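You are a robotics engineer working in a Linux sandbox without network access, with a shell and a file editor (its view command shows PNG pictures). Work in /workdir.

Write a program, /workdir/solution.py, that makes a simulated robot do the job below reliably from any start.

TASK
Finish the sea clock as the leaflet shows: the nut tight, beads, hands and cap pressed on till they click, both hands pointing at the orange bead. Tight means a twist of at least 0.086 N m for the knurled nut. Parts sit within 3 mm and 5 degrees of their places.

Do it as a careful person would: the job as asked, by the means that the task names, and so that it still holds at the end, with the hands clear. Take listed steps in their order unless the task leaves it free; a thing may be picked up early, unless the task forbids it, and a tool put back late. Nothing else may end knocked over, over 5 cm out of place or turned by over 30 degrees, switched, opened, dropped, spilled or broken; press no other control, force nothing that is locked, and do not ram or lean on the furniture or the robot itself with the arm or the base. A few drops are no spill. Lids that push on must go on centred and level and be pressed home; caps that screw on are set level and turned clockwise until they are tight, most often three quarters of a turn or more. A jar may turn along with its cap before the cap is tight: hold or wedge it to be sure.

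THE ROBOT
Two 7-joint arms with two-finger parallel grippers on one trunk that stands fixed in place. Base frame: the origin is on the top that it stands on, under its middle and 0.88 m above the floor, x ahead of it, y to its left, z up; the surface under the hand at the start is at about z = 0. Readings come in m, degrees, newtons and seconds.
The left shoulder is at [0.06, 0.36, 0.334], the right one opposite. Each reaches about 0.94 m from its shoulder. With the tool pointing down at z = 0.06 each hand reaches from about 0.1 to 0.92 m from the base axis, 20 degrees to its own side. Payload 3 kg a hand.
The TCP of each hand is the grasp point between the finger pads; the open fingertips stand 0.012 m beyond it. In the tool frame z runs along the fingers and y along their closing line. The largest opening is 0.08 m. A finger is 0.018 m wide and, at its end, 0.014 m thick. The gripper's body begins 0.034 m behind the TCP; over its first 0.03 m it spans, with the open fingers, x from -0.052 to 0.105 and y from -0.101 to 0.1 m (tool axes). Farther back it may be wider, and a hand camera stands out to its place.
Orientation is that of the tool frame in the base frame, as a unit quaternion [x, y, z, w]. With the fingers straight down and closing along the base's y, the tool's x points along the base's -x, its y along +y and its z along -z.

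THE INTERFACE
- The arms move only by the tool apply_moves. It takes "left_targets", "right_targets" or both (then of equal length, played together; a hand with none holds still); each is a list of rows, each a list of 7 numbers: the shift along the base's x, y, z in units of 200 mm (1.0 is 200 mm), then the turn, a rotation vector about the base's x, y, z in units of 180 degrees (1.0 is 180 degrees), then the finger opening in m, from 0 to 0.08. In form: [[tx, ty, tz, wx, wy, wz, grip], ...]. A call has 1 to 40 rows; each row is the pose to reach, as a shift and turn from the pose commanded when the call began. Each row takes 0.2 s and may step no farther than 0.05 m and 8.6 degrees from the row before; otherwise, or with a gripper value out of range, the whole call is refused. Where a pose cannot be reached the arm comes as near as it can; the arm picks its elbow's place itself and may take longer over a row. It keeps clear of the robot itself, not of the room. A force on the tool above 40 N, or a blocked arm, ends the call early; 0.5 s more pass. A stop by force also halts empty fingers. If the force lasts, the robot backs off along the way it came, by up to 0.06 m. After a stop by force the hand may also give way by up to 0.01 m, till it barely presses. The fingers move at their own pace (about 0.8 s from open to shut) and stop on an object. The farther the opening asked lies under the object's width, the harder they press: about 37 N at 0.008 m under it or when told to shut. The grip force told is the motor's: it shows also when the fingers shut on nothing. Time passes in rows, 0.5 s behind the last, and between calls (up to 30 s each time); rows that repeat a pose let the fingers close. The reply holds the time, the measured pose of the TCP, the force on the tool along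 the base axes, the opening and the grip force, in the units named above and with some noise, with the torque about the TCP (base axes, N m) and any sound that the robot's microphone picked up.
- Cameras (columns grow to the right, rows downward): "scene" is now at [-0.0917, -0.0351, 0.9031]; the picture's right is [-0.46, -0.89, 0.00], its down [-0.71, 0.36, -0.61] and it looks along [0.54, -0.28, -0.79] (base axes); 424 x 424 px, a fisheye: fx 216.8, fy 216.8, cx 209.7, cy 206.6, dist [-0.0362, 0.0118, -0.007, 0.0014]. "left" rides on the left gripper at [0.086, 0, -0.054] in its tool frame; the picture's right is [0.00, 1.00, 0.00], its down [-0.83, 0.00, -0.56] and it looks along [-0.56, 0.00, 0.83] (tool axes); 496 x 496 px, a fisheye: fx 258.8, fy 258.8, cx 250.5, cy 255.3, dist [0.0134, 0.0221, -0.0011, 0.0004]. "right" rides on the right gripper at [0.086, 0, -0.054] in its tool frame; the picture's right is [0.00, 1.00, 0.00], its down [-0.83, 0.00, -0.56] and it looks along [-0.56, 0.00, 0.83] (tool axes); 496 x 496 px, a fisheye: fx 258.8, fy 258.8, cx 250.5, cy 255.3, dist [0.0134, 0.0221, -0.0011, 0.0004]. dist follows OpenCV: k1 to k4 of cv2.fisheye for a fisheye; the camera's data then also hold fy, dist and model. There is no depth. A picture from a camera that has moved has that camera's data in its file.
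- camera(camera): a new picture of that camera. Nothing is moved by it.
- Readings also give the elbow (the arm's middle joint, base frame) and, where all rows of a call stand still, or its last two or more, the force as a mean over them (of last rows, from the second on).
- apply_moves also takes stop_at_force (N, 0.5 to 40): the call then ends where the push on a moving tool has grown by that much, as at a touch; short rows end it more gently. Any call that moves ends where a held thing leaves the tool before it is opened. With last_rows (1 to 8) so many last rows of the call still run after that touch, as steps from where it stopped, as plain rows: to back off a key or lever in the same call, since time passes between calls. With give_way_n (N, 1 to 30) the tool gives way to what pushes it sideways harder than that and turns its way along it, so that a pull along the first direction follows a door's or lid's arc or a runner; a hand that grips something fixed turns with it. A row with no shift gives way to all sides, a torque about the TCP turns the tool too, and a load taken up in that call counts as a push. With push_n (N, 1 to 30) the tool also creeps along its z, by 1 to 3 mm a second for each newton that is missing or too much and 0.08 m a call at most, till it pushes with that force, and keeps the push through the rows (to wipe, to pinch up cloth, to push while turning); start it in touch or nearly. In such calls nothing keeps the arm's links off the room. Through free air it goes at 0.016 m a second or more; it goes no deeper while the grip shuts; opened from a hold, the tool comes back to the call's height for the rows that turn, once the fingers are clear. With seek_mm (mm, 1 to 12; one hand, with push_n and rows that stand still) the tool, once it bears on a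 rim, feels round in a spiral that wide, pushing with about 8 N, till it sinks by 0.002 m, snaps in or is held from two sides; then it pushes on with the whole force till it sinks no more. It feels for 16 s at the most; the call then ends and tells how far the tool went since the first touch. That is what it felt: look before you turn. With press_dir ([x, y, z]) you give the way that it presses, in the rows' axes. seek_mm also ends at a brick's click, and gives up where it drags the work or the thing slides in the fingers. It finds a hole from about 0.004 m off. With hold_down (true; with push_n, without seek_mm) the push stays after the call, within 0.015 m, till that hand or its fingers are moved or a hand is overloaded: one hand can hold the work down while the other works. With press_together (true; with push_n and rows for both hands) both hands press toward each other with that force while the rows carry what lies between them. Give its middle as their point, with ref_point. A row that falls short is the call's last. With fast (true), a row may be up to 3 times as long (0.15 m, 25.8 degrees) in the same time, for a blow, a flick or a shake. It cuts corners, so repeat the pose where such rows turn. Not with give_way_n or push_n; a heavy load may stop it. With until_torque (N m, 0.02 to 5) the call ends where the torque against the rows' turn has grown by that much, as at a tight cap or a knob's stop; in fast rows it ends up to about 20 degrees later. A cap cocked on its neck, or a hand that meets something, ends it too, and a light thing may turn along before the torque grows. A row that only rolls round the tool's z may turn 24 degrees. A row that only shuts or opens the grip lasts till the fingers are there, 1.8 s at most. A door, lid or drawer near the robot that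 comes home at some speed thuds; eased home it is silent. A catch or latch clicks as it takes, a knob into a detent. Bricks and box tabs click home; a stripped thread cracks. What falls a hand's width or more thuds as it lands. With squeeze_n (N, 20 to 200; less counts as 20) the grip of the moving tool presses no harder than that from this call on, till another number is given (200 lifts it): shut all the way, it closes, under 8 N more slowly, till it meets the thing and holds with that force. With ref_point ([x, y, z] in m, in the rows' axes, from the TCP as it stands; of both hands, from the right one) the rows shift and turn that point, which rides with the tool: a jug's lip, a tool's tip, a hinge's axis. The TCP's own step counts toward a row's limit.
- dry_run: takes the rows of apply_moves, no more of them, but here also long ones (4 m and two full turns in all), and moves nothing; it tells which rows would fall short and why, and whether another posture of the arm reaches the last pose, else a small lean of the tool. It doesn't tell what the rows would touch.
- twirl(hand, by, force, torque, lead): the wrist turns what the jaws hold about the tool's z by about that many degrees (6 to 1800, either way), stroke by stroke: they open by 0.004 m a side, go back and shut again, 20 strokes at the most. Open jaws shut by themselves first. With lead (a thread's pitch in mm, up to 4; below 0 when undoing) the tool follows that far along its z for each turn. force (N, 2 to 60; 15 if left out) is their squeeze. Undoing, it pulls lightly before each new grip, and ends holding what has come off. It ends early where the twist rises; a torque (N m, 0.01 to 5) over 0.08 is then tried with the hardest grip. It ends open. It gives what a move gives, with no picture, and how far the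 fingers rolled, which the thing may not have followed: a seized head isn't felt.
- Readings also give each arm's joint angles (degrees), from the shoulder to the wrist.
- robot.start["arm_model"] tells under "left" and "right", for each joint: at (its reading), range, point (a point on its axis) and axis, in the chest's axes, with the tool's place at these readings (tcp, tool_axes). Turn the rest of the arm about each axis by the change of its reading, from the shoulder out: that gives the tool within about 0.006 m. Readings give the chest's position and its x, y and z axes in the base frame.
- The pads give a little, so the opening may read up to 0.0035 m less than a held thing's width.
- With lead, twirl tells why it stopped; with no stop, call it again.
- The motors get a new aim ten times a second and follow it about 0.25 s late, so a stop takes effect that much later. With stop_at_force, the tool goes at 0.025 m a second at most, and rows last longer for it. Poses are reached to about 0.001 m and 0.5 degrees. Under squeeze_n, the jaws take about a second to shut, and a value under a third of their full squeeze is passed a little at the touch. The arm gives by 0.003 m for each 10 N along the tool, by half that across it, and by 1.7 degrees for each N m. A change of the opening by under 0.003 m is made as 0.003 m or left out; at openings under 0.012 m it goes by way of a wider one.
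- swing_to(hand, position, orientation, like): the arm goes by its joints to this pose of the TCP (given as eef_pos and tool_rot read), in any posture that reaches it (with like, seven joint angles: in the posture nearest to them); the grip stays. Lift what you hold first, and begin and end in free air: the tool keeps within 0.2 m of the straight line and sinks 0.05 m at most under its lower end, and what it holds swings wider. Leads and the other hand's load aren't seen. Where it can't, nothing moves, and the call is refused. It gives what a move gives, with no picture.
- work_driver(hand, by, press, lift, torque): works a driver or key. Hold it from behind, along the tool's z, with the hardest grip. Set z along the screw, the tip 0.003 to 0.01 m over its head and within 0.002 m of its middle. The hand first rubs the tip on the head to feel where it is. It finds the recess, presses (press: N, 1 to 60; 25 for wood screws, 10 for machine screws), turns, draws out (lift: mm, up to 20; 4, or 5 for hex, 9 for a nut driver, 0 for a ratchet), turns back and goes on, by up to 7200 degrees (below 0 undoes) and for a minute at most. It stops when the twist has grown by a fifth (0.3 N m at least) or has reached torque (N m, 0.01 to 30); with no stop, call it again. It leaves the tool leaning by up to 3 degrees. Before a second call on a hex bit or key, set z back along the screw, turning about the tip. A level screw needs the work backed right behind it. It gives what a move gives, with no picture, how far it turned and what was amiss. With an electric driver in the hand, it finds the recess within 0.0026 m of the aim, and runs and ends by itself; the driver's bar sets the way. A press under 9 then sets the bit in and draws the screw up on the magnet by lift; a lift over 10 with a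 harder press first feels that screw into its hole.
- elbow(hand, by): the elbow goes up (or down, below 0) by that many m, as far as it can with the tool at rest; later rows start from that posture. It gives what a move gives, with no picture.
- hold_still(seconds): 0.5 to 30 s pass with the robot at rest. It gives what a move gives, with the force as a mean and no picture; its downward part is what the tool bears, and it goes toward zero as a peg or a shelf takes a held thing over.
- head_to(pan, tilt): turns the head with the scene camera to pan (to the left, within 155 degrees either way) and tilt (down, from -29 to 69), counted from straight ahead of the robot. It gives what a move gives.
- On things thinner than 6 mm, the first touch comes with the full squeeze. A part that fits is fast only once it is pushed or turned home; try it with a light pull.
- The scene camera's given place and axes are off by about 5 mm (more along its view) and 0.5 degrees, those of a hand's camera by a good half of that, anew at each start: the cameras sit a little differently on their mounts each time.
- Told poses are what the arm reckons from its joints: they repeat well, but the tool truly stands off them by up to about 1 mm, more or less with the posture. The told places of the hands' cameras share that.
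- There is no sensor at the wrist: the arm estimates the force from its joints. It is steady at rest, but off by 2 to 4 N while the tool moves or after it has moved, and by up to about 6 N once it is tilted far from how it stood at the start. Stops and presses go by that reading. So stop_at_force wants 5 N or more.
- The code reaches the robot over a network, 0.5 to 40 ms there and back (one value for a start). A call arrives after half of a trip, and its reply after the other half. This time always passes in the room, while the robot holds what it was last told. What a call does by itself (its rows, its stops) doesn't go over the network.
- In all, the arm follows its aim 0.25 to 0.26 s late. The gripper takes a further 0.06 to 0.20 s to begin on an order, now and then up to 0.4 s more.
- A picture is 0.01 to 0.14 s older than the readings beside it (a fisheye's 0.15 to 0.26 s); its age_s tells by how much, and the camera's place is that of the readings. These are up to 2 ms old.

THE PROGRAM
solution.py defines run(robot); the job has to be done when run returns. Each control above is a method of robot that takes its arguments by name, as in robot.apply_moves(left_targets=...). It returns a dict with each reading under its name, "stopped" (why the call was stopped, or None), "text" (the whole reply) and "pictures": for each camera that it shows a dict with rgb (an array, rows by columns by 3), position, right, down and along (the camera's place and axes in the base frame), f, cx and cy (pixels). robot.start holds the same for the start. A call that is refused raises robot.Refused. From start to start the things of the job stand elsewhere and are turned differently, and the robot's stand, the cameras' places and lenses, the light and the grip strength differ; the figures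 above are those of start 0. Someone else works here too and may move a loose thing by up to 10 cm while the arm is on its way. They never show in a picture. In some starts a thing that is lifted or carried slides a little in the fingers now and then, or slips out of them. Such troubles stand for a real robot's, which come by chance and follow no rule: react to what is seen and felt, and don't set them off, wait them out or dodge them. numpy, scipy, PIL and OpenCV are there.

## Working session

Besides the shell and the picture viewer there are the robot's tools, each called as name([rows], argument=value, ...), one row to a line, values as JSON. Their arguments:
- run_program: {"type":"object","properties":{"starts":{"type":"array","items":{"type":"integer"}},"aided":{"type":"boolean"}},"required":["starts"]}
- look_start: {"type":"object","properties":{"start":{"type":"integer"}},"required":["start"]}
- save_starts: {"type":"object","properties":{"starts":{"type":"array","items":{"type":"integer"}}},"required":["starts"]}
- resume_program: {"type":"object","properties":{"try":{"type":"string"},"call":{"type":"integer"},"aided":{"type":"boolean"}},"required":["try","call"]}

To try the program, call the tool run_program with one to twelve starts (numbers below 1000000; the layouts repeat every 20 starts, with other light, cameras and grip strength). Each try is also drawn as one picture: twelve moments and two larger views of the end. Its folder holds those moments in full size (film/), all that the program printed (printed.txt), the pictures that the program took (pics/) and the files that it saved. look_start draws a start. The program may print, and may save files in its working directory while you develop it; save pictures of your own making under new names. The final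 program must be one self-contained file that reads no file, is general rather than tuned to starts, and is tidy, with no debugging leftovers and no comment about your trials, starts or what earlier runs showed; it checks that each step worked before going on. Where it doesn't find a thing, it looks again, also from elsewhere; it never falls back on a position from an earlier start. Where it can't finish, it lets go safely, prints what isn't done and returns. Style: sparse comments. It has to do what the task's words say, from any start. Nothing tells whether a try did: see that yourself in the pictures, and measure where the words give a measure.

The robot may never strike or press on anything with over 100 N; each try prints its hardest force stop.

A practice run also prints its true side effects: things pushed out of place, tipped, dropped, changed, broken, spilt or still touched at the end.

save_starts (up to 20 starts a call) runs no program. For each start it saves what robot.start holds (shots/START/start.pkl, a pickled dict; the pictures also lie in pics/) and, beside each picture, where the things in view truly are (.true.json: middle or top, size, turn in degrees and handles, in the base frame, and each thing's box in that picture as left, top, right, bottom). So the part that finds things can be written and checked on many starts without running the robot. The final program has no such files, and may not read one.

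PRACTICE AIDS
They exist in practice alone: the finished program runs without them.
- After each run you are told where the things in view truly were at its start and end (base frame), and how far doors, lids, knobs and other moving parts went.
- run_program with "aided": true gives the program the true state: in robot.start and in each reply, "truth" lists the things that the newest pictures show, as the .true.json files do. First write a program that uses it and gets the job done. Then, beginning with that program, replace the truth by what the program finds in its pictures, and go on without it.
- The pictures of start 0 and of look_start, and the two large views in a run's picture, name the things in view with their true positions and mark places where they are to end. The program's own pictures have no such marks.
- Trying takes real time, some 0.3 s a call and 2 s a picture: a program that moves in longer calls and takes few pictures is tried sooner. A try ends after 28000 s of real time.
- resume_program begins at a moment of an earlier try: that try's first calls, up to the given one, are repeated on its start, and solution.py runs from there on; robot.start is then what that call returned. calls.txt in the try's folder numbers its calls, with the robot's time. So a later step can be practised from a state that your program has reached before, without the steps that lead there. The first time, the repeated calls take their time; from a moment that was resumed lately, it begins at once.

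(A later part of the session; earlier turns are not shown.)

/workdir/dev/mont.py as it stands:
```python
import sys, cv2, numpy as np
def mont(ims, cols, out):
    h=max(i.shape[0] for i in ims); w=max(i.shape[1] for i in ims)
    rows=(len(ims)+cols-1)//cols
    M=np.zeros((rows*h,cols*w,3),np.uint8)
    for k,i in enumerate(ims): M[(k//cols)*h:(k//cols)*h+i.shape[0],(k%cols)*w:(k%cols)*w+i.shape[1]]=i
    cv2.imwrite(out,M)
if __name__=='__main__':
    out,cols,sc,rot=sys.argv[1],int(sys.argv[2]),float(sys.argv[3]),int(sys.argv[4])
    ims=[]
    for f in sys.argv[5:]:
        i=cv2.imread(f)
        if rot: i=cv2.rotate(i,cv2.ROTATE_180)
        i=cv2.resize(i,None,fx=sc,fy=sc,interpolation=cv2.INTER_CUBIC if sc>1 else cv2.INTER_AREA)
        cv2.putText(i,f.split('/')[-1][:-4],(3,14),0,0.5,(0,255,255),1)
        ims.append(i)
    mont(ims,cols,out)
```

View /tmp/a.png

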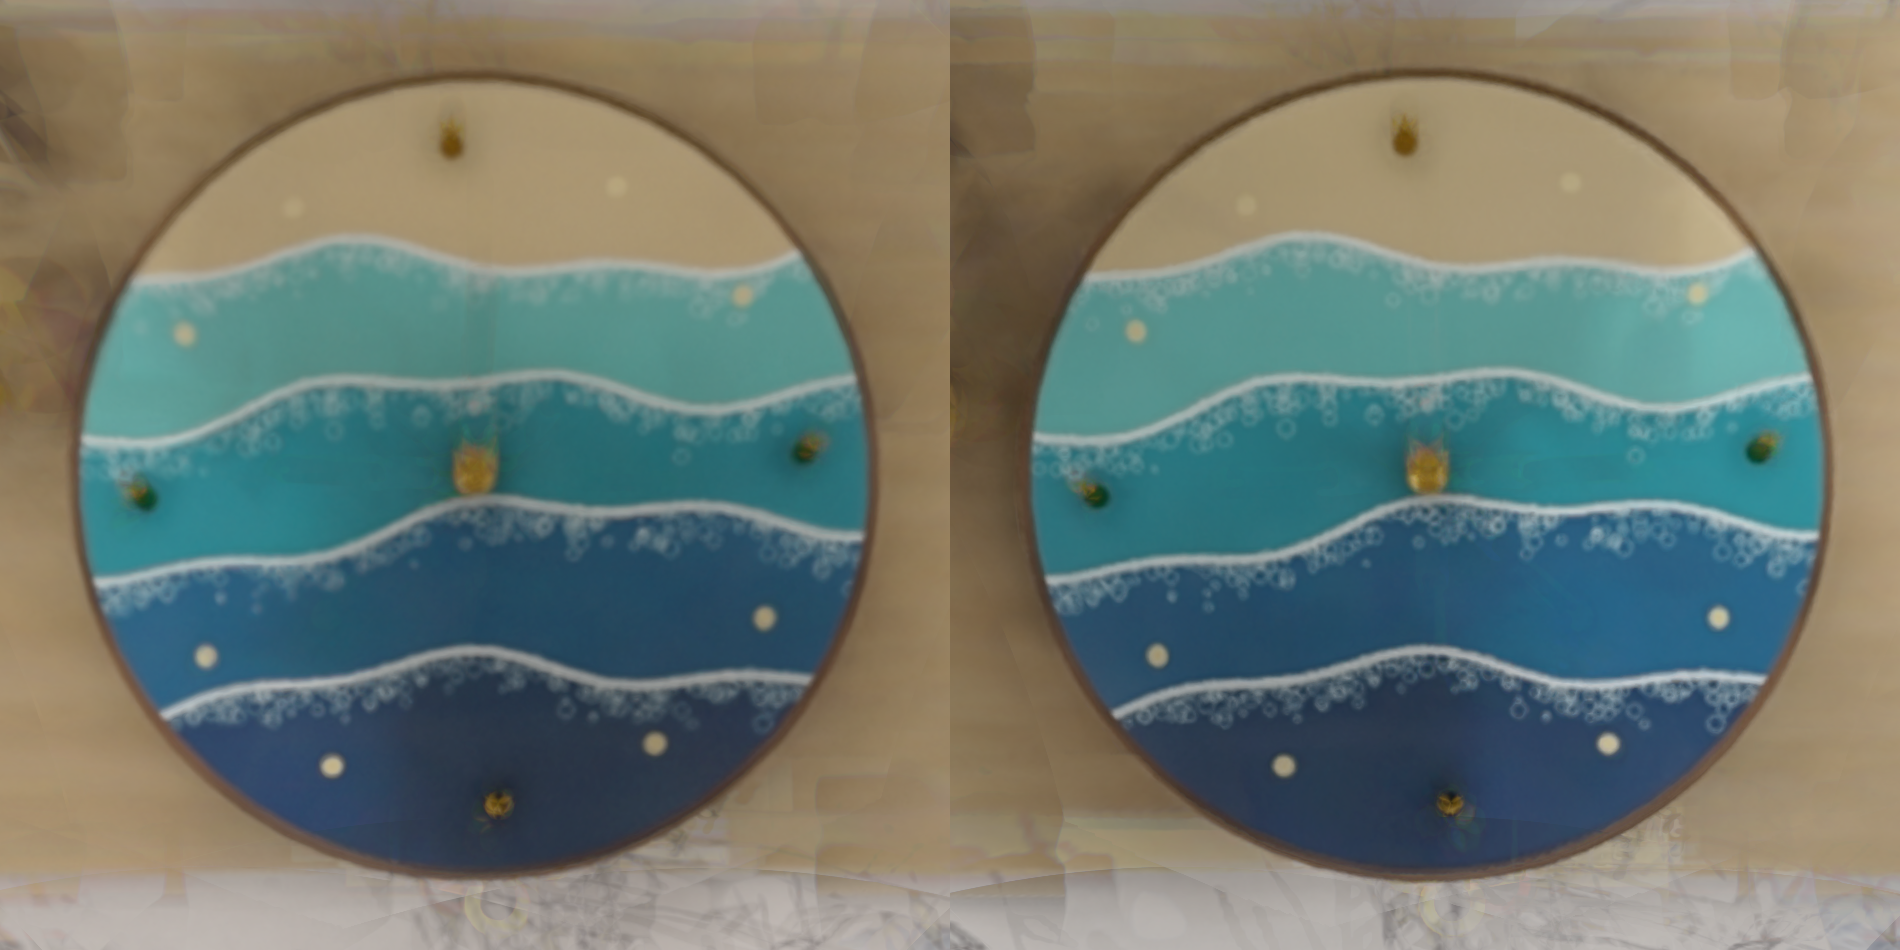

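```bash
cd /workdir && cat > dev/base.py <<'EOF'
import numpy as np, cv2, pickle
from scipy.spatial.transform import Rotation as Rot

DOWN = np.array([[-1., 0, 0], [0, 1, 0], [0, 0, -1]])
def rz(d): return Rot.from_euler('z', d, degrees=True).as_matrix()
def ry(d): return Rot.from_euler('y', d, degrees=True).as_matrix()
def rx(d): return Rot.from_euler('x', d, degrees=True).as_matrix()
def ori(yaw=0, pitch=0): return rz(yaw) @ ry(pitch) @ DOWN

class Bot:
    def __init__(s, robot):
        s.r = robot; s.last = robot.start; s.log = []
        s.grip = {h: min(0.08, robot.start[h + '_grip_width']) for h in ('left', 'right')}
        s.cmd = {h: s.pose(h) for h in ('left', 'right')}
    def pose(s, h):
        return np.array(s.last[h + '_eef_pos']), Rot.from_quat(s.last[h + '_tool_rot']).as_matrix()
    def rows(s, h, p=None, R=None, step=0.04, turn=8.):
        p0, R0 = s.cmd[h]
        p = p0 if p is None else np.array(p, float); R = R0 if R is None else R
        w = Rot.from_matrix(R @ R0.T).as_rotvec(degrees=True)
        n = int(max(1, np.ceil(np.linalg.norm(p - p0) / step), np.ceil(np.linalg.norm(w) / turn)))
        return [list((p - p0) * k / n / 0.2) + list(w * k / n / 180) + [s.grip[h]] for k in range(1, n + 1)]
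    def move(s, h, p=None, R=None, grip=None, step=0.04, turn=8., hold=0, tag=None, **kw):
        if grip is not None: s.grip[h] = grip
        rows = s.rows(h, p, R, step, turn)
        rows += [rows[-1]] * hold
        s.last = s.r.apply_moves(**{h + '_targets': rows}, **kw)
        s.cmd[h] = (s.cmd[h][0] if p is None else np.array(p, float), s.cmd[h][1] if R is None else R)
        if s.last['stopped'] or 'push_n' in kw: s.cmd[h] = s.pose(h)
        if tag is not None: s.show(h, tag)
        return s.last
    def call(s, name, h, **kw):
        s.last = getattr(s.r, name)(hand=h, **kw); s.cmd[h] = s.pose(h); s.show(h, name + str(kw))
        return s.last
    def pic(s, h, tag='', name=None):
        r = s.r.camera(camera=h)
        v = dict(r['pictures'][h]); v['hand'] = h; v['tag'] = tag; v['truth'] = r.get('truth')
        v['state'] = {k: x for k, x in s.last.items() if k not in ('pictures', 'truth')}
        s.log.append(v)
        if name:
            for n in name.split(','): print('   truth', [(x['name'], x['centre'], x['yaw'], x['tilt'], x['foot_top_z']) for x in things(r, n)])
        return v
    def save(s): pickle.dump(s.log, open('views.pkl', 'wb'))
    def show(s, h, tag=''):
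        r = s.last
        keep = [l for l in r['text'].split('\n') if not l.startswith(('left_', 'right_', 'chest', 'head', 'left j', 'right j', 't:'))]
        print(tag, 't', r['t'], r[h + '_eef_pos'], 'j7', r[h + '_joint angles'][6], 'F', r[h + '_force'], 'T', r[h + '_ft_torque'], 'w', r[h + '_grip_width'], r[h + '_gripper_force'], keep)
def things(r, name): 
    t = r['truth']; t = t['things'] if isinstance(t, dict) else t
    return [x for x in t if x['name'] == name]
EOF
cat > dev/ex5.py <<'EOF'
def run(robot):
    b = Bot(robot); h = 'left'
    b.move('right', [0.3, -0.4, 0.35])
    R = ori(-30)
    cx, cy = 0.2694, 0.0036
    b.move(h, [0.33, 0.15, 0.2], R, grip=0.036)
    b.move(h, [0.353, 0.125, 0.06], hold=2); b.pic(h, name='washer')
    b.move(h, [0.353, 0.125, 0.0275], hold=2, tag='at washer'); b.pic(h)
    b.move(h, grip=0.0, hold=4, squeeze_n=20, tag='grip'); b.pic(h, name='washer')
    b.move(h, [0.353, 0.125, 0.1], step=0.02)
    b.move(h, [cx, cy, 0.095], hold=2, tag='over'); b.pic(h, name='washer')
    b.move(h, [cx, cy, 0.0485], step=0.003, stop_at_force=6, tag='down'); b.pic(h, name='washer,clock face')
    b.move(h, grip=0.036, hold=3, tag='open')
    b.move(h, [cx, cy, 0.1], hold=2); b.pic(h, name='washer,clock face')
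    b.move(h, [0.297, 0.125, 0.1])
    b.move(h, [0.297, 0.125, 0.05], hold=2); b.pic(h, name='knurled nut')
    b.move(h, [0.297, 0.125, 0.0225], hold=2, tag='at nut'); b.pic(h)
    b.move(h, grip=0.0, hold=4, squeeze_n=30, tag='grip'); b.pic(h, name='knurled nut')
    b.move(h, [0.297, 0.125, 0.1], step=0.02)
    b.move(h, [cx, cy, 0.095], hold=2, tag='over'); b.pic(h, name='knurled nut')
    b.move(h, [cx, cy, 0.0485], step=0.002, stop_at_force=6, tag='down'); b.pic(h, name='knurled nut,washer,clock face')
    for k in range(3):
        b.call('twirl', h, by=360, force=15, torque=0.12, lead=1.0); b.pic(h, name='knurled nut,washer,clock face')
    b.save()
EOF
cat dev/base.py dev/ex5.py > solution.py
```

```text
(no output)
```

run_program(starts=[0], aided=true)

```text
start 0: the program ran to its end; ended at 107 s after 34 calls; force stops 2, the hardest at 40 N; side effects: none; picture: runs/008_start0/film.png
truly, at the start (base frame, m): clock face middle [0.269, 0.004, 0.041], turned 94.0 degrees; washer middle [0.353, 0.125, 0.019], turned -90.0 degrees; knurled nut middle [0.297, 0.125, 0.014], turned -90.0 degrees; short hand middle [0.219, -0.153, 0.014], turned 10.0 degrees; long hand middle [0.278, -0.203, 0.014], turned -169.0 degrees; spindle cap middle [0.245, -0.267, 0.015], turned -25.0 degrees; orange hour bead middle [0.351, 0.289, 0.009], turned 3.0 degrees; white hour bead middle [0.361, 0.162, 0.015], turned 25.0 degrees; white hour bead middle [0.2, 0.234, 0.015], turned 41.0 degrees; white hour bead middle [0.213, 0.196, 0.015], turned 82.0 degrees; resin stirrer head middle [0.396, 0.45, 0.299], slid to 0.0 (shut 0.0, open 0.11); resin stirrer paddle middle [0.348, 0.45, 0.184], turned to 0.0 degrees (shut 0.0, open 360.0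); sea clock leaflet middle [0.515, -0.078, 0.133], turned -91.0 degrees; paint shaker rubber cup middle [0.453, 0.23, 0.082], slid to -0.0 (shut 0.0, open 0.004); ink bottle middle [0.567, -0.252, 0.578], turned -100.0 degrees; ink bottle middle [0.569, -0.303, 0.578], turned -58.0 degrees
truly, at the end (base frame, m): clock face middle [0.271, 0.008, 0.041], turned 80.0 degrees; washer middle [0.353, 0.125, 0.019], turned -90.0 degrees; knurled nut middle [0.271, 0.008, 0.045], turned -98.0 degrees; short hand middle [0.219, -0.153, 0.014], turned 10.0 degrees; long hand middle [0.278, -0.203, 0.014], turned -169.0 degrees; spindle cap middle [0.245, -0.267, 0.015], turned -25.0 degrees; orange hour bead middle [0.351, 0.289, 0.009], turned 4.0 degrees; white hour bead middle [0.363, 0.163, 0.015], turned 10.0 degrees; white hour bead middle [0.2, 0.234, 0.015], turned 41.0 degrees; white hour bead middle [0.213, 0.196, 0.015], turned 82.0 degrees; clock making board middle [0.285, -0.01, 0.011], turned -90.0 degrees; sea clock leaflet middle [0.515, -0.078, 0.133], turned -91.0 degrees; ultraviolet lamp start button middle [0.368, -0.485, 0.1], slid to -0.0 (shut 0.0, open 0.003); paint shaker middle [0.453, 0.23, 0.035], turned -90.0 degrees; paint shaker rubber cup middle [0.453, 0.23, 0.082], slid to -0.0 (shut 0.0, open 0.004); ultraviolet lamp middle [0.418, -0.42, 0.048], turned -90.0 degrees
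truly, parts that move: resin stirrer head slides from 0 (shut) to 110 (open) mm: 0 at the start, 0 to 0 on the way, 0 at the end; resin stirrer paddle turns from 0 (shut) to 360 (open) degrees: 0 at the start, 0 to 0 on the way, 0 at the end; paint shaker rubber cup slides from 0 (shut) to 4 (open) mm: -0 at the start, -0 to -0 on the way, -0 at the end; ultraviolet lamp start button slides from 0 (shut) to 3 (open) mm: -0 at the start, -0 to -0 on the way, -0 at the end; resin stirrer power switch turns from 0 (shut) to 40 (open) degrees: -0 at the start, -0 to -0 on the way, -0 at the end
], -90.0, 0, [0.009, 0.018])]
at nut t 21.0 [0.2971, 0.1246, 0.0222] j7 45.5 F [1.0, -0.6, -0.2] T [-0.03, 0.11, -0.02] w 0.0356 0.1 ['stops so far: 2, the hardest at 40 N']
grip t 23.1 [0.2971, 0.1246, 0.0222] j7 45.5 F [1.0, -0.5, -0.2] T [-0.04, 0.11, -0.03] w 0.022 28.7 ['stops so far: 2, the hardest at 40 N']
   truth [('knurled nut', [0.297, 0.125, 0.014], -99.0, 0, [0.009, 0.018])]
over t 26.2 [0.2694, 0.0033, 0.0945] j7 43.0 F [0.4, -1.6, -1.8] T [0.03, 0.07, 0.11] w 0.022 28.8 ['stops so far: 2, the hardest at 40 N']
   truth [('knurled nut', [0.269, 0.004, 0.086], -99.0, 0, [0.082, 0.091])]
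down t 31.0 [0.2693, 0.0041, 0.0567] j7 53.1 F [1.7, -1.1, 0.1] T [0.03, 0.32, -0.05] w 0.022 29.1 ['stops so far: 2, the hardest at 40 N', "stopped in row 21 (left hand): the force on the tool changed by as much as was asked; the commanded pose now lies on the row's line, as far along as the tool got"]
   truth [('knurled nut', [0.269, 0.005, 0.048], -98.0, 0, [0.044, 0.053])]
   truth [('washer', [0.353, 0.125, 0.019], -90.0, 0, [0.017, 0.02])]
   truth [('clock face', [0.269, 0.005, 0.041], 94.0, 0, [0.009, 0.073])]
twirl{'by': 360, 'force': 15, 'torque': 0.12, 'lead': 1.0} t 50.1 [0.269, 0.0049, 0.0559] j7 -109.0 F [2.2, -0.9, -0.5] T [-0.1, 0.26, -0.08] w 0.0353 0.0 ['stops so far: 2, the hardest at 40 N', 'fingers rolled: 360.0', 'strokes: 3']
   truth [('knurled nut', [0.269, 0.005, 0.047], -98.0, 0, [0.043, 0.052])]
   truth [('washer', [0.353, 0.125, 0.019], -90.0, 0, [0.017, 0.02])]
   truth [('clock face', [0.269, 0.005, 0.041], 92.0, 0, [0.009, 0.073])]
twirl{'by': 360, 'force': 15, 'torque': 0.12, 'lead': 1.0} t 78.8 [0.2704, 0.0065, 0.0558] j7 -111.0 F [1.3, -0.9, -1.0] T [-0.02, 0.28, -0.18] w 0.0353 0.1 ['stops so far: 2, the hardest at 40 N', 'fingers rolled: 360.0', 'strokes: 4']
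   truth [('knurled nut', [0.271, 0.007, 0.046], -98.0, 0, [0.042, 0.051])]
   truth [('washer', [0.353, 0.125, 0.019], -90.0, 0, [0.017, 0.02])]
   truth [('clock face', [0.271, 0.007, 0.041], 90.0, 0, [0.009, 0.073])]
twirl{'by': 360, 'force': 15, 'torque': 0.12, 'lead': 1.0} t 106.6 [0.2712, 0.0076, 0.0553] j7 -112.2 F [1.5, -0.8, -2.5] T [0.03, 0.32, 0.05] w 0.0353 0.2 ['stops so far: 2, the hardest at 40 N', 'fingers rolled: 360.0', 'strokes: 4']
   truth [('knurled nut', [0.271, 0.008, 0.045], -98.0, 0, [0.041, 0.05])]
   truth [('washer', [0.353, 0.125, 0.019], -90.0, 0, [0.017, 0.02])]
   truth [('clock face', [0.271, 0.008, 0.041], 80.0, 0, [0.009, 0.073])]
```

```bash
cd /workdir; R=$(ls -d runs/* | tail -1); cat $R/printed.txt; cat $R/calls.txt | tr '\n' ';'; python3 dev/mont.py /tmp/a.png 5 0.8 1 $(ls $R/pics/*left.png | tail -n +2)
```

```text
   truth [('washer', [0.353, 0.125, 0.019], -90.0, 0, [0.017, 0.02])]
at washer t 7.3 [0.3529, 0.1248, 0.0326] j7 32.3 F [0.2, -1.1, 0.5] T [0.13, 0.01, -0.05] w 0.036 0.5 ['stops so far: 1, the hardest at 40 N', 'stopped in row 3 (left hand): the force on the tool passed its limit at 40 N (the readings are from after the stop); the commanded pose is now the measured one']
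grip t 10.3 [0.353, 0.1248, 0.0326] j7 31.9 F [2.2, -1.2, 2.7] T [0.04, 0.2, -0.07] w 0.0058 18.9 ['stops so far: 1, the hardest at 40 N']
   truth [('washer', [0.353, 0.125, 0.019], -90.0, 0, [0.017, 0.02])]
over t 12.8 [0.2695, 0.0032, 0.0956] j7 39.6 F [2.1, 0.1, -2.1] T [-0.07, 0.38, 0.03] w 0.0004 0.2 ['stops so far: 1, the hardest at 40 N']
   truth [('washer', [0.353, 0.125, 0.019], -90.0, 0, [0.017, 0.02])]
down t 14.3 [0.2691, 0.0036, 0.0853] j7 42.3 F [1.8, -0.8, -1.0] T [-0.01, 0.32, -0.1] w 0.0004 0.1 ['stops so far: 2, the hardest at 40 N', 'stopped in row 5 (left hand): the force on the tool passed its limit at 40 N (the readings are from after the stop); the commanded pose is now the measured one']
   truth [('washer', [0.353, 0.125, 0.019], -90.0, 0, [0.017, 0.02])]
   truth [('clock face', [0.269, 0.004, 0.041], 94.0, 0, [0.009, 0.073])]
open t 16.1 [0.2692, 0.0036, 0.0853] j7 42.3 F [2.0, -0.7, -1.0] T [-0.03, 0.34, -0.1] w 0.0356 0.0 ['stops so far: 2, the hardest at 40 N']
   truth [('washer', [0.353, 0.125, 0.019], -90.0, 0, [0.017, 0.02])]
   truth [('clock face', [0.269, 0.004, 0.041], 94.0, 0, [0.009, 0.073])]
   truth [('knurled nut', [0.297, 0.125, 0.014], -90.0, 0, [0.009, 0.018])]
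at nut t 21.0 [0.2971, 0.1246, 0.0222] j7 45.5 F [1.0, -0.6, -0.2] T [-0.03, 0.11, -0.02] w 0.0356 0.1 ['stops so far: 2, the hardest at 40 N']
grip t 23.1 [0.2971, 0.1246, 0.0222] j7 45.5 F [1.0, -0.5, -0.2] T [-0.04, 0.11, -0.03] w 0.022 28.7 ['stops so far: 2, the hardest at 40 N']
   truth [('knurled nut', [0.297, 0.125, 0.014], -99.0, 0, [0.009, 0.018])]
over t 26.2 [0.2694, 0.0033, 0.0945] j7 43.0 F [0.4, -1.6, -1.8] T [0.03, 0.07, 0.11] w 0.022 28.8 ['stops so far: 2, the hardest at 40 N']
   truth [('knurled nut', [0.269, 0.004, 0.086], -99.0, 0, [0.082, 0.091])]
down t 31.0 [0.2693, 0.0041, 0.0567] j7 53.1 F [1.7, -1.1, 0.1] T [0.03, 0.32, -0.05] w 0.022 29.1 ['stops so far: 2, the hardest at 40 N', "stopped in row 21 (left hand): the force on the tool changed by as much as was asked; the commanded pose now lies on the row's line, as far along as the tool got"]
   truth [('knurled nut', [0.269, 0.005, 0.048], -98.0, 0, [0.044, 0.053])]
   truth [('washer', [0.353, 0.125, 0.019], -90.0, 0, [0.017, 0.02])]
   truth [('clock face', [0.269, 0.005, 0.041], 94.0, 0, [0.009, 0.073])]
twirl{'by': 360, 'force': 15, 'torque': 0.12, 'lead': 1.0} t 50.1 [0.269, 0.0049, 0.0559] j7 -109.0 F [2.2, -0.9, -0.5] T [-0.1, 0.26, -0.08] w 0.0353 0.0 ['stops so far: 2, the hardest at 40 N', 'fingers rolled: 360.0', 'strokes: 3']
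   truth [('knurled nut', [0.269, 0.005, 0.047], -98.0, 0, [0.043, 0.052])]
   truth [('washer', [0.353, 0.125, 0.019], -90.0, 0, [0.017, 0.02])]
   truth [('clock face', [0.269, 0.005, 0.041], 92.0, 0, [0.009, 0.073])]
twirl{'by': 360, 'force': 15, 'torque': 0.12, 'lead': 1.0} t 78.8 [0.2704, 0.0065, 0.0558] j7 -111.0 F [1.3, -0.9, -1.0] T [-0.02, 0.28, -0.18] w 0.0353 0.1 ['stops so far: 2, the hardest at 40 N', 'fingers rolled: 360.0', 'strokes: 4']
   truth [('knurled nut', [0.271, 0.007, 0.046], -98.0, 0, [0.042, 0.051])]
   truth [('washer', [0.353, 0.125, 0.019], -90.0, 0, [0.017, 0.02])]
   truth [('clock face', [0.271, 0.007, 0.041], 90.0, 0, [0.009, 0.073])]
twirl{'by': 360, 'force': 15, 'torque': 0.12, 'lead': 1.0} t 106.6 [0.2712, 0.0076, 0.0553] j7 -112.2 F [1.5, -0.8, -2.5] T [0.03, 0.32, 0.05] w 0.0353 0.2 ['stops so far: 2, the hardest at 40 N', 'fingers rolled: 360.0', 'strokes: 4']
   truth [('knurled nut', [0.271, 0.008, 0.045], -98.0, 0, [0.041, 0.05])]
   truth [('washer', [0.353, 0.125, 0.019], -90.0, 0, [0.017, 0.02])]
   truth [('clock face', [0.271, 0.008, 0.041], 80.0, 0, [0.009, 0.073])]
1 3.1 s apply_moves;2 4.6 s apply_moves;3 6.3 s apply_moves;4 6.3 s camera;5 7.3 s apply_moves;6 7.3 s camera;7 10.3 s apply_moves;8 10.3 s camera;9 11.0 s apply_moves;10 12.8 s apply_moves;11 12.8 s camera;12 14.3 s apply_moves;13 14.4 s camera;14 16.1 s apply_moves;15 17.2 s apply_moves;16 17.2 s camera;17 18.6 s apply_moves;18 19.9 s apply_moves;19 19.9 s camera;20 21.0 s apply_moves;21 21.0 s camera;22 23.1 s apply_moves;23 23.2 s camera;24 24.5 s apply_moves;25 26.2 s apply_moves;26 26.2 s camera;27 31.0 s apply_moves;28 31.1 s camera;29 50.1 s twirl;30 50.1 s camera;31 78.8 s twirl;32 78.8 s camera;33 106.6 s twirl;34 106.6 s camera;
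```

View /tmp/a.png

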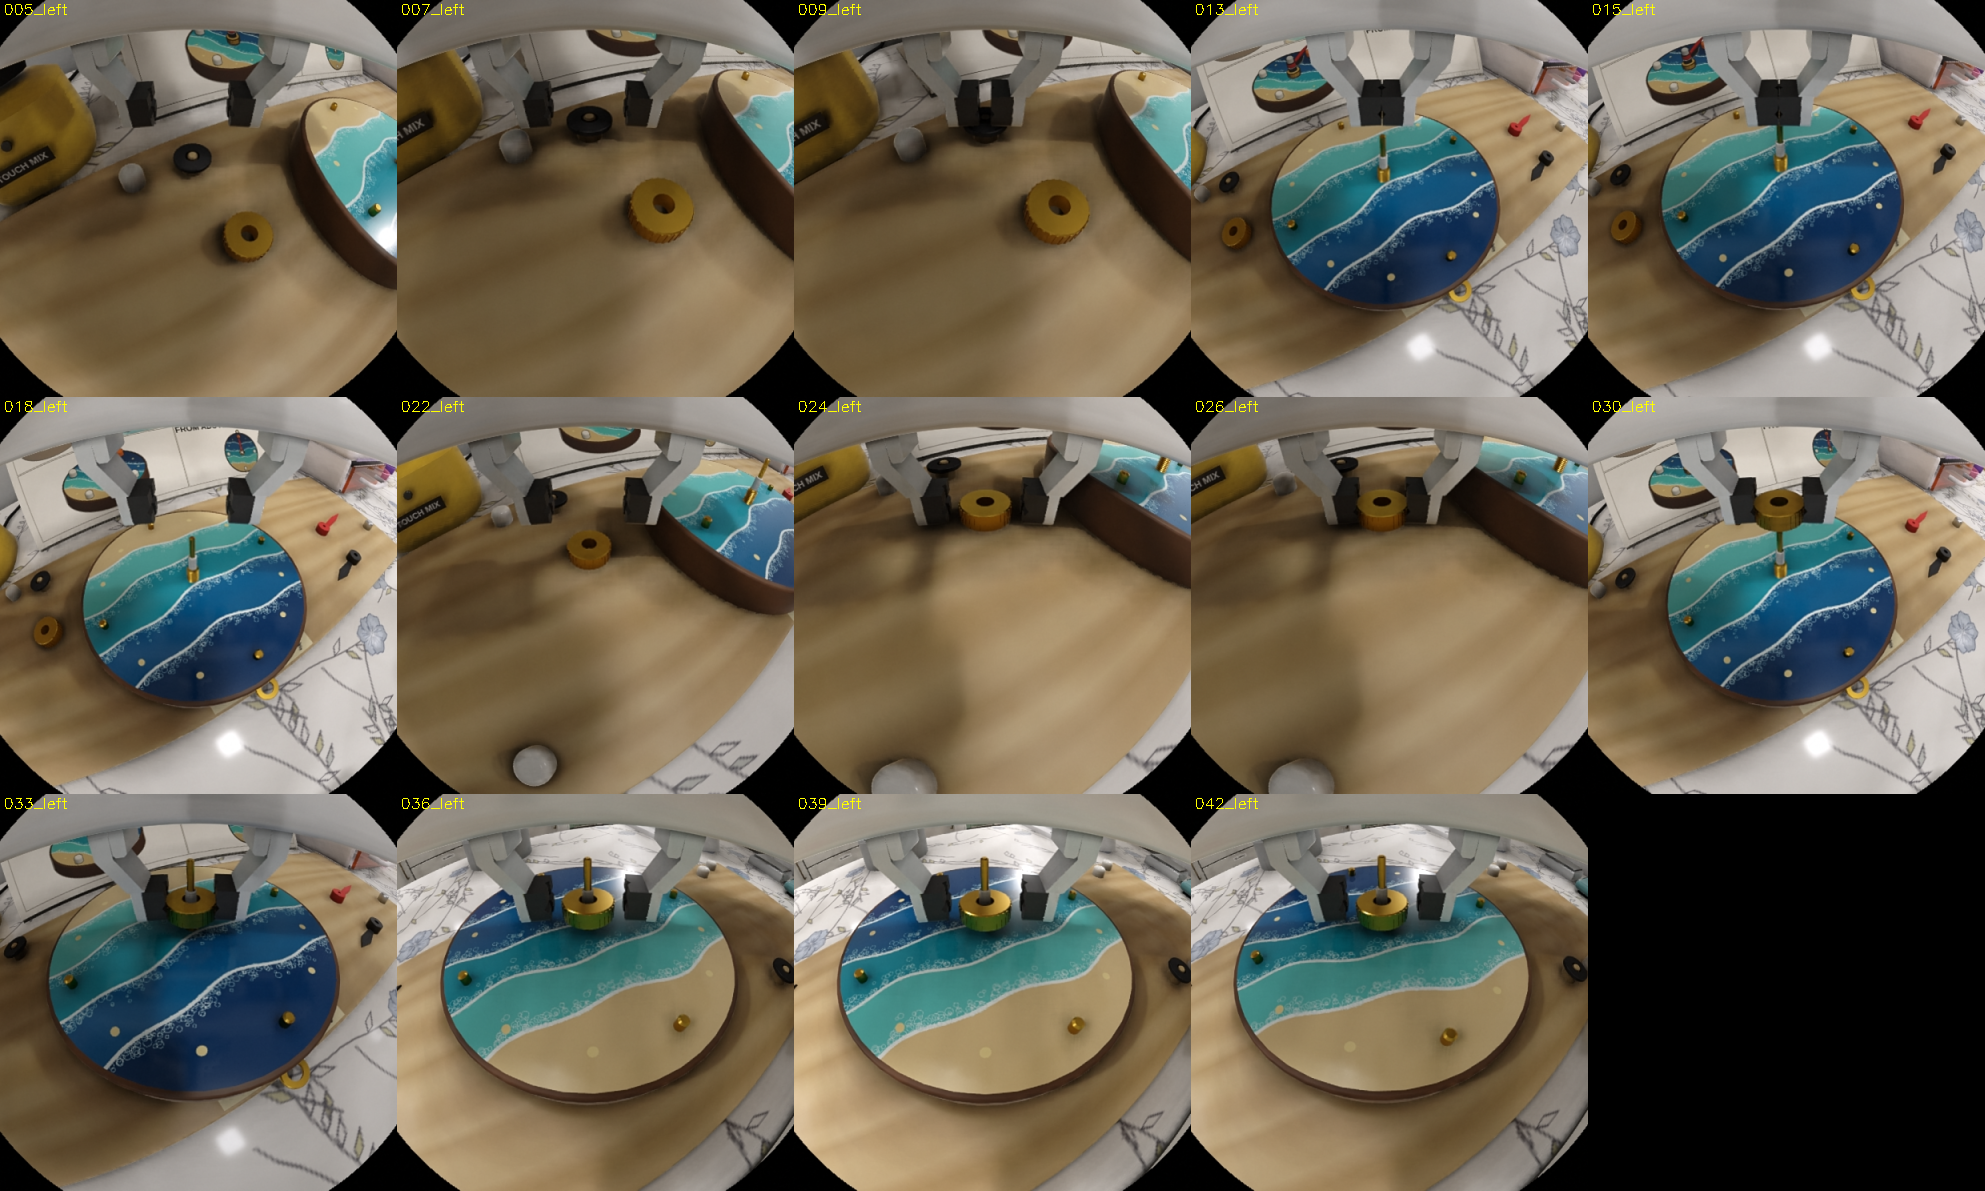

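```bash
cd /workdir && cat > dev/ex6.py <<'EOF'
def run(robot):
    b = Bot(robot); h = 'left'
    b.move('right', [0.3, -0.2, 0.25], ori(0))
    b.move(h, [0.3, 0.12, 0.3], ori(0), grip=0.03)
    b.move('right', [0.3, -0.12, 0.3], rz(90) @ ry(-50) @ DOWN, hold=2); b.show('right')
    for yaw in (0, -45, -90, -135):
        b.move(h, [0.3, 0.12, 0.3], ori(yaw), hold=2); b.show(h); b.pic('right')
    b.move('right', [0.3, -0.2, 0.25], ori(0))
    b.move('right', [0.3, -0.4, 0.35])
    R = ori(25)
    cx, cy = 0.2694, 0.0036
    b.move(h, [0.33, 0.15, 0.2], R, grip=0.032)
    b.move(h, [0.353, 0.125, 0.06], hold=2)
    b.move(h, [0.353, 0.125, 0.0275], step=0.005, stop_at_force=8, tag='at washer'); b.pic(h)
    b.move(h, grip=0.0, hold=4, squeeze_n=20, tag='grip'); b.pic(h, name='washer')
    b.move(h, [0.353, 0.125, 0.1], step=0.02)
    b.move(h, [cx, cy, 0.095], ori(0), hold=2, tag='over'); b.pic(h, name='washer')
    b.move(h, [cx, cy, 0.0485], step=0.002, stop_at_force=6, tag='down'); b.pic(h, name='washer,clock face')
    b.move(h, grip=0.036, hold=3, tag='open')
    b.move(h, [cx, cy, 0.1], hold=2); b.pic(h, name='washer,clock face')
    b.move(h, [0.297, 0.125, 0.1], ori(0))
    b.move(h, [0.297, 0.125, 0.0222], hold=2, tag='at nut')
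    b.move(h, grip=0.0, hold=4, squeeze_n=30, tag='grip')
    b.move(h, [0.297, 0.125, 0.1], step=0.02)
    b.move(h, [cx, cy, 0.095], ori(10), hold=2, tag='over'); b.pic(h, name='knurled nut')
    b.move(h, [cx, cy, 0.0485], step=0.002, stop_at_force=6, tag='down'); b.pic(h, name='knurled nut,washer,clock face')
    b.save()
EOF
cat dev/base.py dev/ex6.py > solution.py
```

```text
(no output)
```

run_program(starts=[0], aided=true)

```text
start 0: the program ran to its end; ended at 52 s after 35 calls; force stops 0; side effects: none; picture: runs/009_start0/film.png
truly, at the start (base frame, m): clock face middle [0.269, 0.004, 0.041], turned 94.0 degrees; washer middle [0.353, 0.125, 0.019], turned -90.0 degrees; knurled nut middle [0.297, 0.125, 0.014], turned -90.0 degrees; short hand middle [0.219, -0.153, 0.014], turned 10.0 degrees; long hand middle [0.278, -0.203, 0.014], turned -169.0 degrees; spindle cap middle [0.245, -0.267, 0.015], turned -25.0 degrees; orange hour bead middle [0.351, 0.289, 0.009], turned 3.0 degrees; white hour bead middle [0.361, 0.162, 0.015], turned 25.0 degrees; white hour bead middle [0.2, 0.234, 0.015], turned 41.0 degrees; white hour bead middle [0.213, 0.196, 0.015], turned 82.0 degrees; resin stirrer head middle [0.396, 0.45, 0.299], slid to 0.0 (shut 0.0, open 0.11); resin stirrer paddle middle [0.348, 0.45, 0.184], turned to 0.0 degrees (shut 0.0, open 360.0); sea clock leaflet middle [0.515, -0.078, 0.133], turned -91.0 degrees; paint shaker rubber cup middle [0.453, 0.23, 0.082], slid to -0.0 (shut 0.0, open 0.004); ink bottle middle [0.567, -0.252, 0.578], turned -100.0 degrees; ink bottle middle [0.569, -0.303, 0.578], turned -58.0 degrees
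truly, at the end (base frame, m): clock face middle [0.269, 0.004, 0.041], turned 94.0 degrees; washer middle [0.27, 0.004, 0.037], turned -111.0 degrees; knurled nut middle [0.298, 0.122, 0.014], turned -90.0 degrees; short hand middle [0.219, -0.153, 0.014], turned 10.0 degrees; long hand middle [0.278, -0.203, 0.014], turned -169.0 degrees; spindle cap middle [0.245, -0.267, 0.015], turned -25.0 degrees; orange hour bead middle [0.351, 0.289, 0.009], turned 3.0 degrees; white hour bead middle [0.361, 0.162, 0.015], turned 25.0 degrees; white hour bead middle [0.2, 0.234, 0.015], turned 41.0 degrees; white hour bead middle [0.213, 0.196, 0.015], turned 82.0 degrees; clock making board middle [0.285, -0.01, 0.011], turned -90.0 degrees; sea clock leaflet middle [0.515, -0.078, 0.133], turned -91.0 degrees; ultraviolet lamp start button middle [0.368, -0.485, 0.1], slid to -0.0 (shut 0.0, open 0.003); paint shaker rubber cup middle [0.453, 0.23, 0.082], slid to -0.0 (shut 0.0, open 0.004); paint shaker middle [0.453, 0.23, 0.035], turned -90.0 degrees; ultraviolet lamp middle [0.418, -0.42, 0.048], turned -90.0 degrees
truly, parts that move: resin stirrer head slides from 0 (shut) to 110 (open) mm: 0 at the start, 0 to 0 on the way, 0 at the end; resin stirrer paddle turns from 0 (shut) to 360 (open) degrees: 0 at the start, 0 to 0 on the way, 0 at the end; paint shaker rubber cup slides from 0 (shut) to 4 (open) mm: -0 at the start, -0 to -0 on the way, -0 at the end; ultraviolet lamp tray slides from 0 (shut) to 130 (open) mm: 0 at the start, 0 to 0 on the way, 0 at the end; resin stirrer power switch turns from 0 (shut) to 40 (open) degrees: -0 at the start, -0 to -0 on the way, -0 at the end; resin bench first stack first drawer slides from 0 (shut) to 380 (open) mm: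 0 at the start, 0 to 0 on the way, 0 at the end; ultraviolet lamp start button slides from 0 (shut) to 3 (open) mm: -0 at the start, -0 to -0 on the way, -0 at the end
 t 6.9 [0.3004, -0.1197, 0.3004] j7 -112.6 F [-0.2, -1.6, 1.3] T [-0.17, -0.28, -0.03] w 0.0799 0.1 []
 t 8.0 [0.2998, 0.1203, 0.2999] j7 25.6 F [2.2, -0.1, -2.0] T [-0.26, 0.33, -0.07] w 0.0295 0.0 []
 t 10.1 [0.2998, 0.1201, 0.3004] j7 -14.0 F [1.3, -1.4, -0.6] T [-0.02, 0.32, -0.06] w 0.0295 0.0 []
 t 12.3 [0.2998, 0.1202, 0.2999] j7 -53.2 F [0.8, -0.3, -0.8] T [-0.02, 0.12, 0.0] w 0.0295 0.1 []
 t 14.4 [0.2996, 0.1204, 0.2996] j7 -92.8 F [2.0, -0.7, -1.4] T [-0.04, 0.37, -0.05] w 0.0295 0.0 []
at washer t 27.9 [0.3531, 0.125, 0.0274] j7 95.1 F [2.1, -0.8, -0.1] T [0.06, 0.3, -0.06] w 0.0328 0.1 []
grip t 30.1 [0.353, 0.125, 0.0274] j7 95.1 F [2.1, -0.8, -0.1] T [0.06, 0.32, -0.05] w 0.0209 18.0 []
   truth [('washer', [0.353, 0.126, 0.019], -86.0, 0, [0.017, 0.02])]
over t 33.1 [0.2692, 0.0038, 0.0946] j7 76.1 F [1.8, -0.1, -1.1] T [0.0, 0.39, -0.16] w 0.0209 18.2 []
   truth [('washer', [0.27, 0.004, 0.086], -111.0, 0, [0.084, 0.087])]
down t 38.5 [0.2696, 0.0036, 0.0479] j7 89.9 F [2.6, 0.4, -0.3] T [-0.11, 0.32, 0.07] w 0.0209 18.4 []
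   truth [('washer', [0.27, 0.004, 0.039], -111.0, 0, [0.037, 0.041])]
   truth [('clock face', [0.269, 0.004, 0.041], 94.0, 0, [0.009, 0.073])]
open t 40.0 [0.2696, 0.0035, 0.0479] j7 89.9 F [2.7, 0.3, -0.1] T [-0.11, 0.32, 0.07] w 0.0356 0.1 []
   truth [('washer', [0.27, 0.004, 0.037], -111.0, 0, [0.035, 0.038])]
   truth [('clock face', [0.269, 0.004, 0.041], 94.0, 0, [0.009, 0.073])]
at nut t 44.5 [0.297, 0.1253, 0.022] j7 91.1 F [0.7, -0.9, -0.9] T [0.0, 0.11, 0.0] w 0.0356 0.1 []
grip t 46.6 [0.2969, 0.1253, 0.022] j7 91.1 F [0.3, -0.8, -0.7] T [0.0, 0.06, -0.03] w 0.0238 26.9 []
over t 49.7 [0.2696, 0.0033, 0.0946] j7 89.5 F [1.4, -1.7, -1.6] T [0.07, 0.19, -0.01] w 0.0 20.3 []
   truth [('knurled nut', [0.298, 0.122, 0.014], -90.0, 0, [0.009, 0.018])]
down t 51.8 [0.2695, 0.0034, 0.0854] j7 92.3 F [1.1, -1.1, -1.9] T [-0.1, 0.16, -0.07] w 0.0 20.5 ["stopped in row 7 (left hand): the force on the tool changed by as much as was asked; the commanded pose now lies on the row's line, as far along as the tool got"]
   truth [('knurled nut', [0.298, 0.122, 0.014], -90.0, 0, [0.009, 0.018])]
   truth [('washer', [0.27, 0.004, 0.037], -111.0, 0, [0.035, 0.038])]
   truth [('clock face', [0.269, 0.004, 0.041], 94.0, 0, [0.009, 0.073])]
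```

```bash
cd /workdir; R=$(ls -d runs/* | tail -1); echo $R; tail -2 $R/calls.txt | tr '\n' ';'; python3 dev/mont.py /tmp/a.png 4 1 1 $(ls $R/pics/*right.png | tail -n +2) $(ls $R/pics/*left.png | tail -n 7)
```

```text
runs/009_start0
34 51.8 s apply_moves;35 51.8 s camera;
```

View /tmp/a.png

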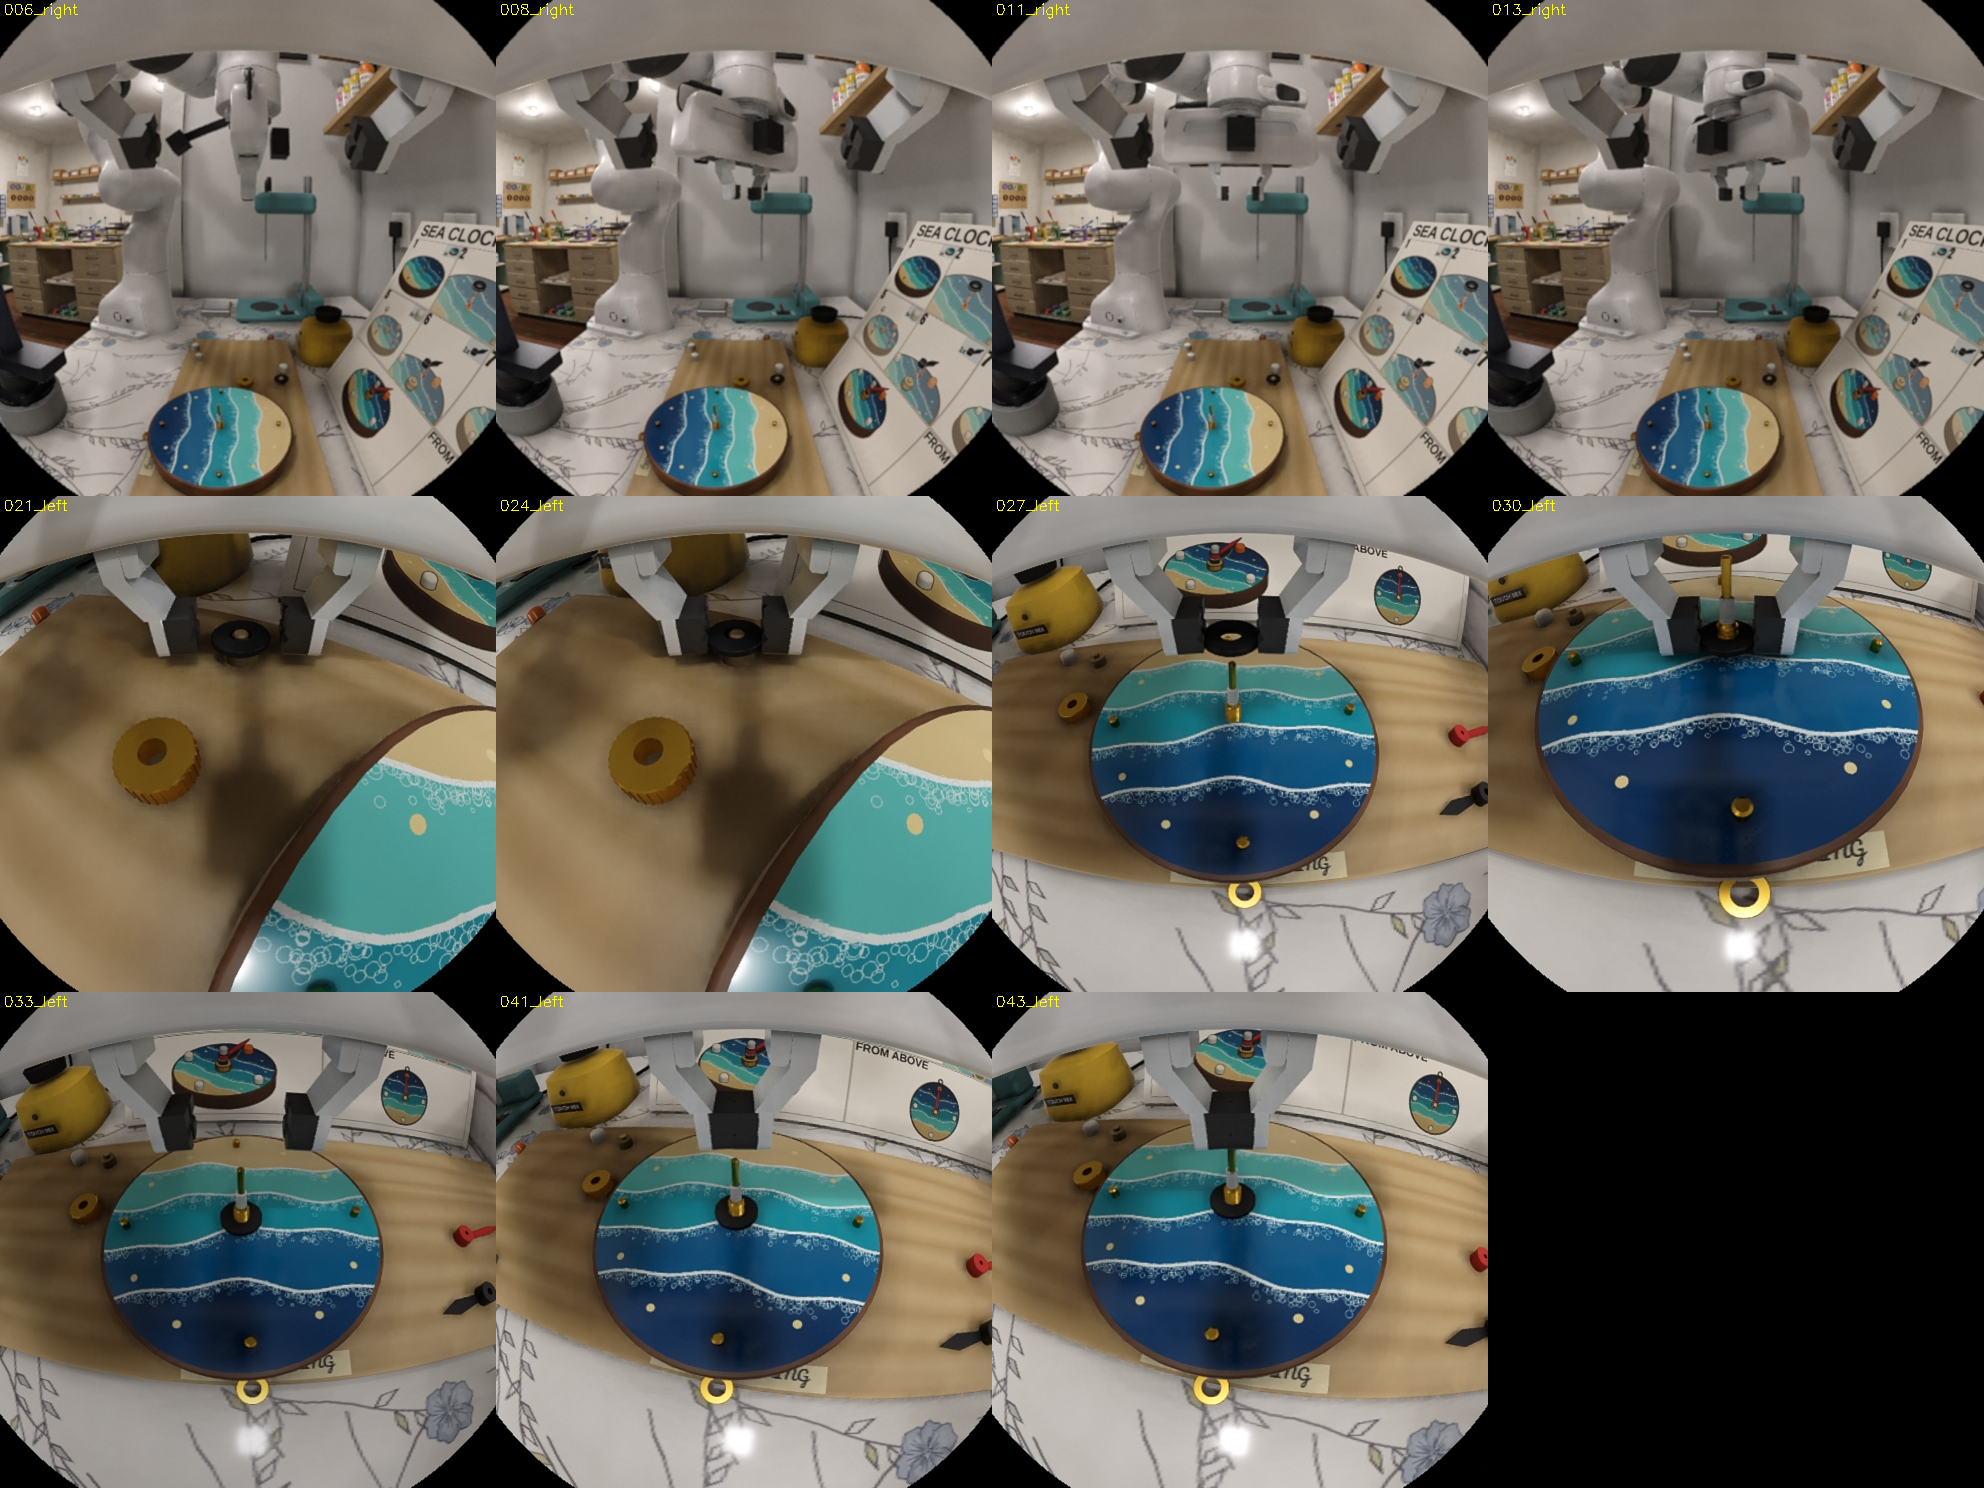

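```bash
cd /workdir && tail -12 runs/009_start0/calls.txt; cat > dev/ex7.py <<'EOF'
def run(robot):
    b = Bot(robot); h = 'left'
    b.show(h, 'resume'); b.pic(h, name='knurled nut,clock face')
    b.move(h, grip=0.0, hold=4, squeeze_n=30, tag='grip'); b.pic(h, name='knurled nut')
    for z in (0.025, 0.03, 0.045):
        b.move(h, [0.297, 0.125, z], step=0.02, hold=1, tag='lift'); b.pic(h, name='knurled nut')
EOF
cat dev/base.py dev/ex7.py > solution.py
```

```text
24 38.5 s camera
25 40.0 s apply_moves
26 41.3 s apply_moves
27 41.4 s camera
28 42.7 s apply_moves
29 44.5 s apply_moves
30 46.6 s apply_moves
31 48.0 s apply_moves
32 49.7 s apply_moves
33 49.7 s camera
34 51.8 s apply_moves
35 51.8 s camera
```

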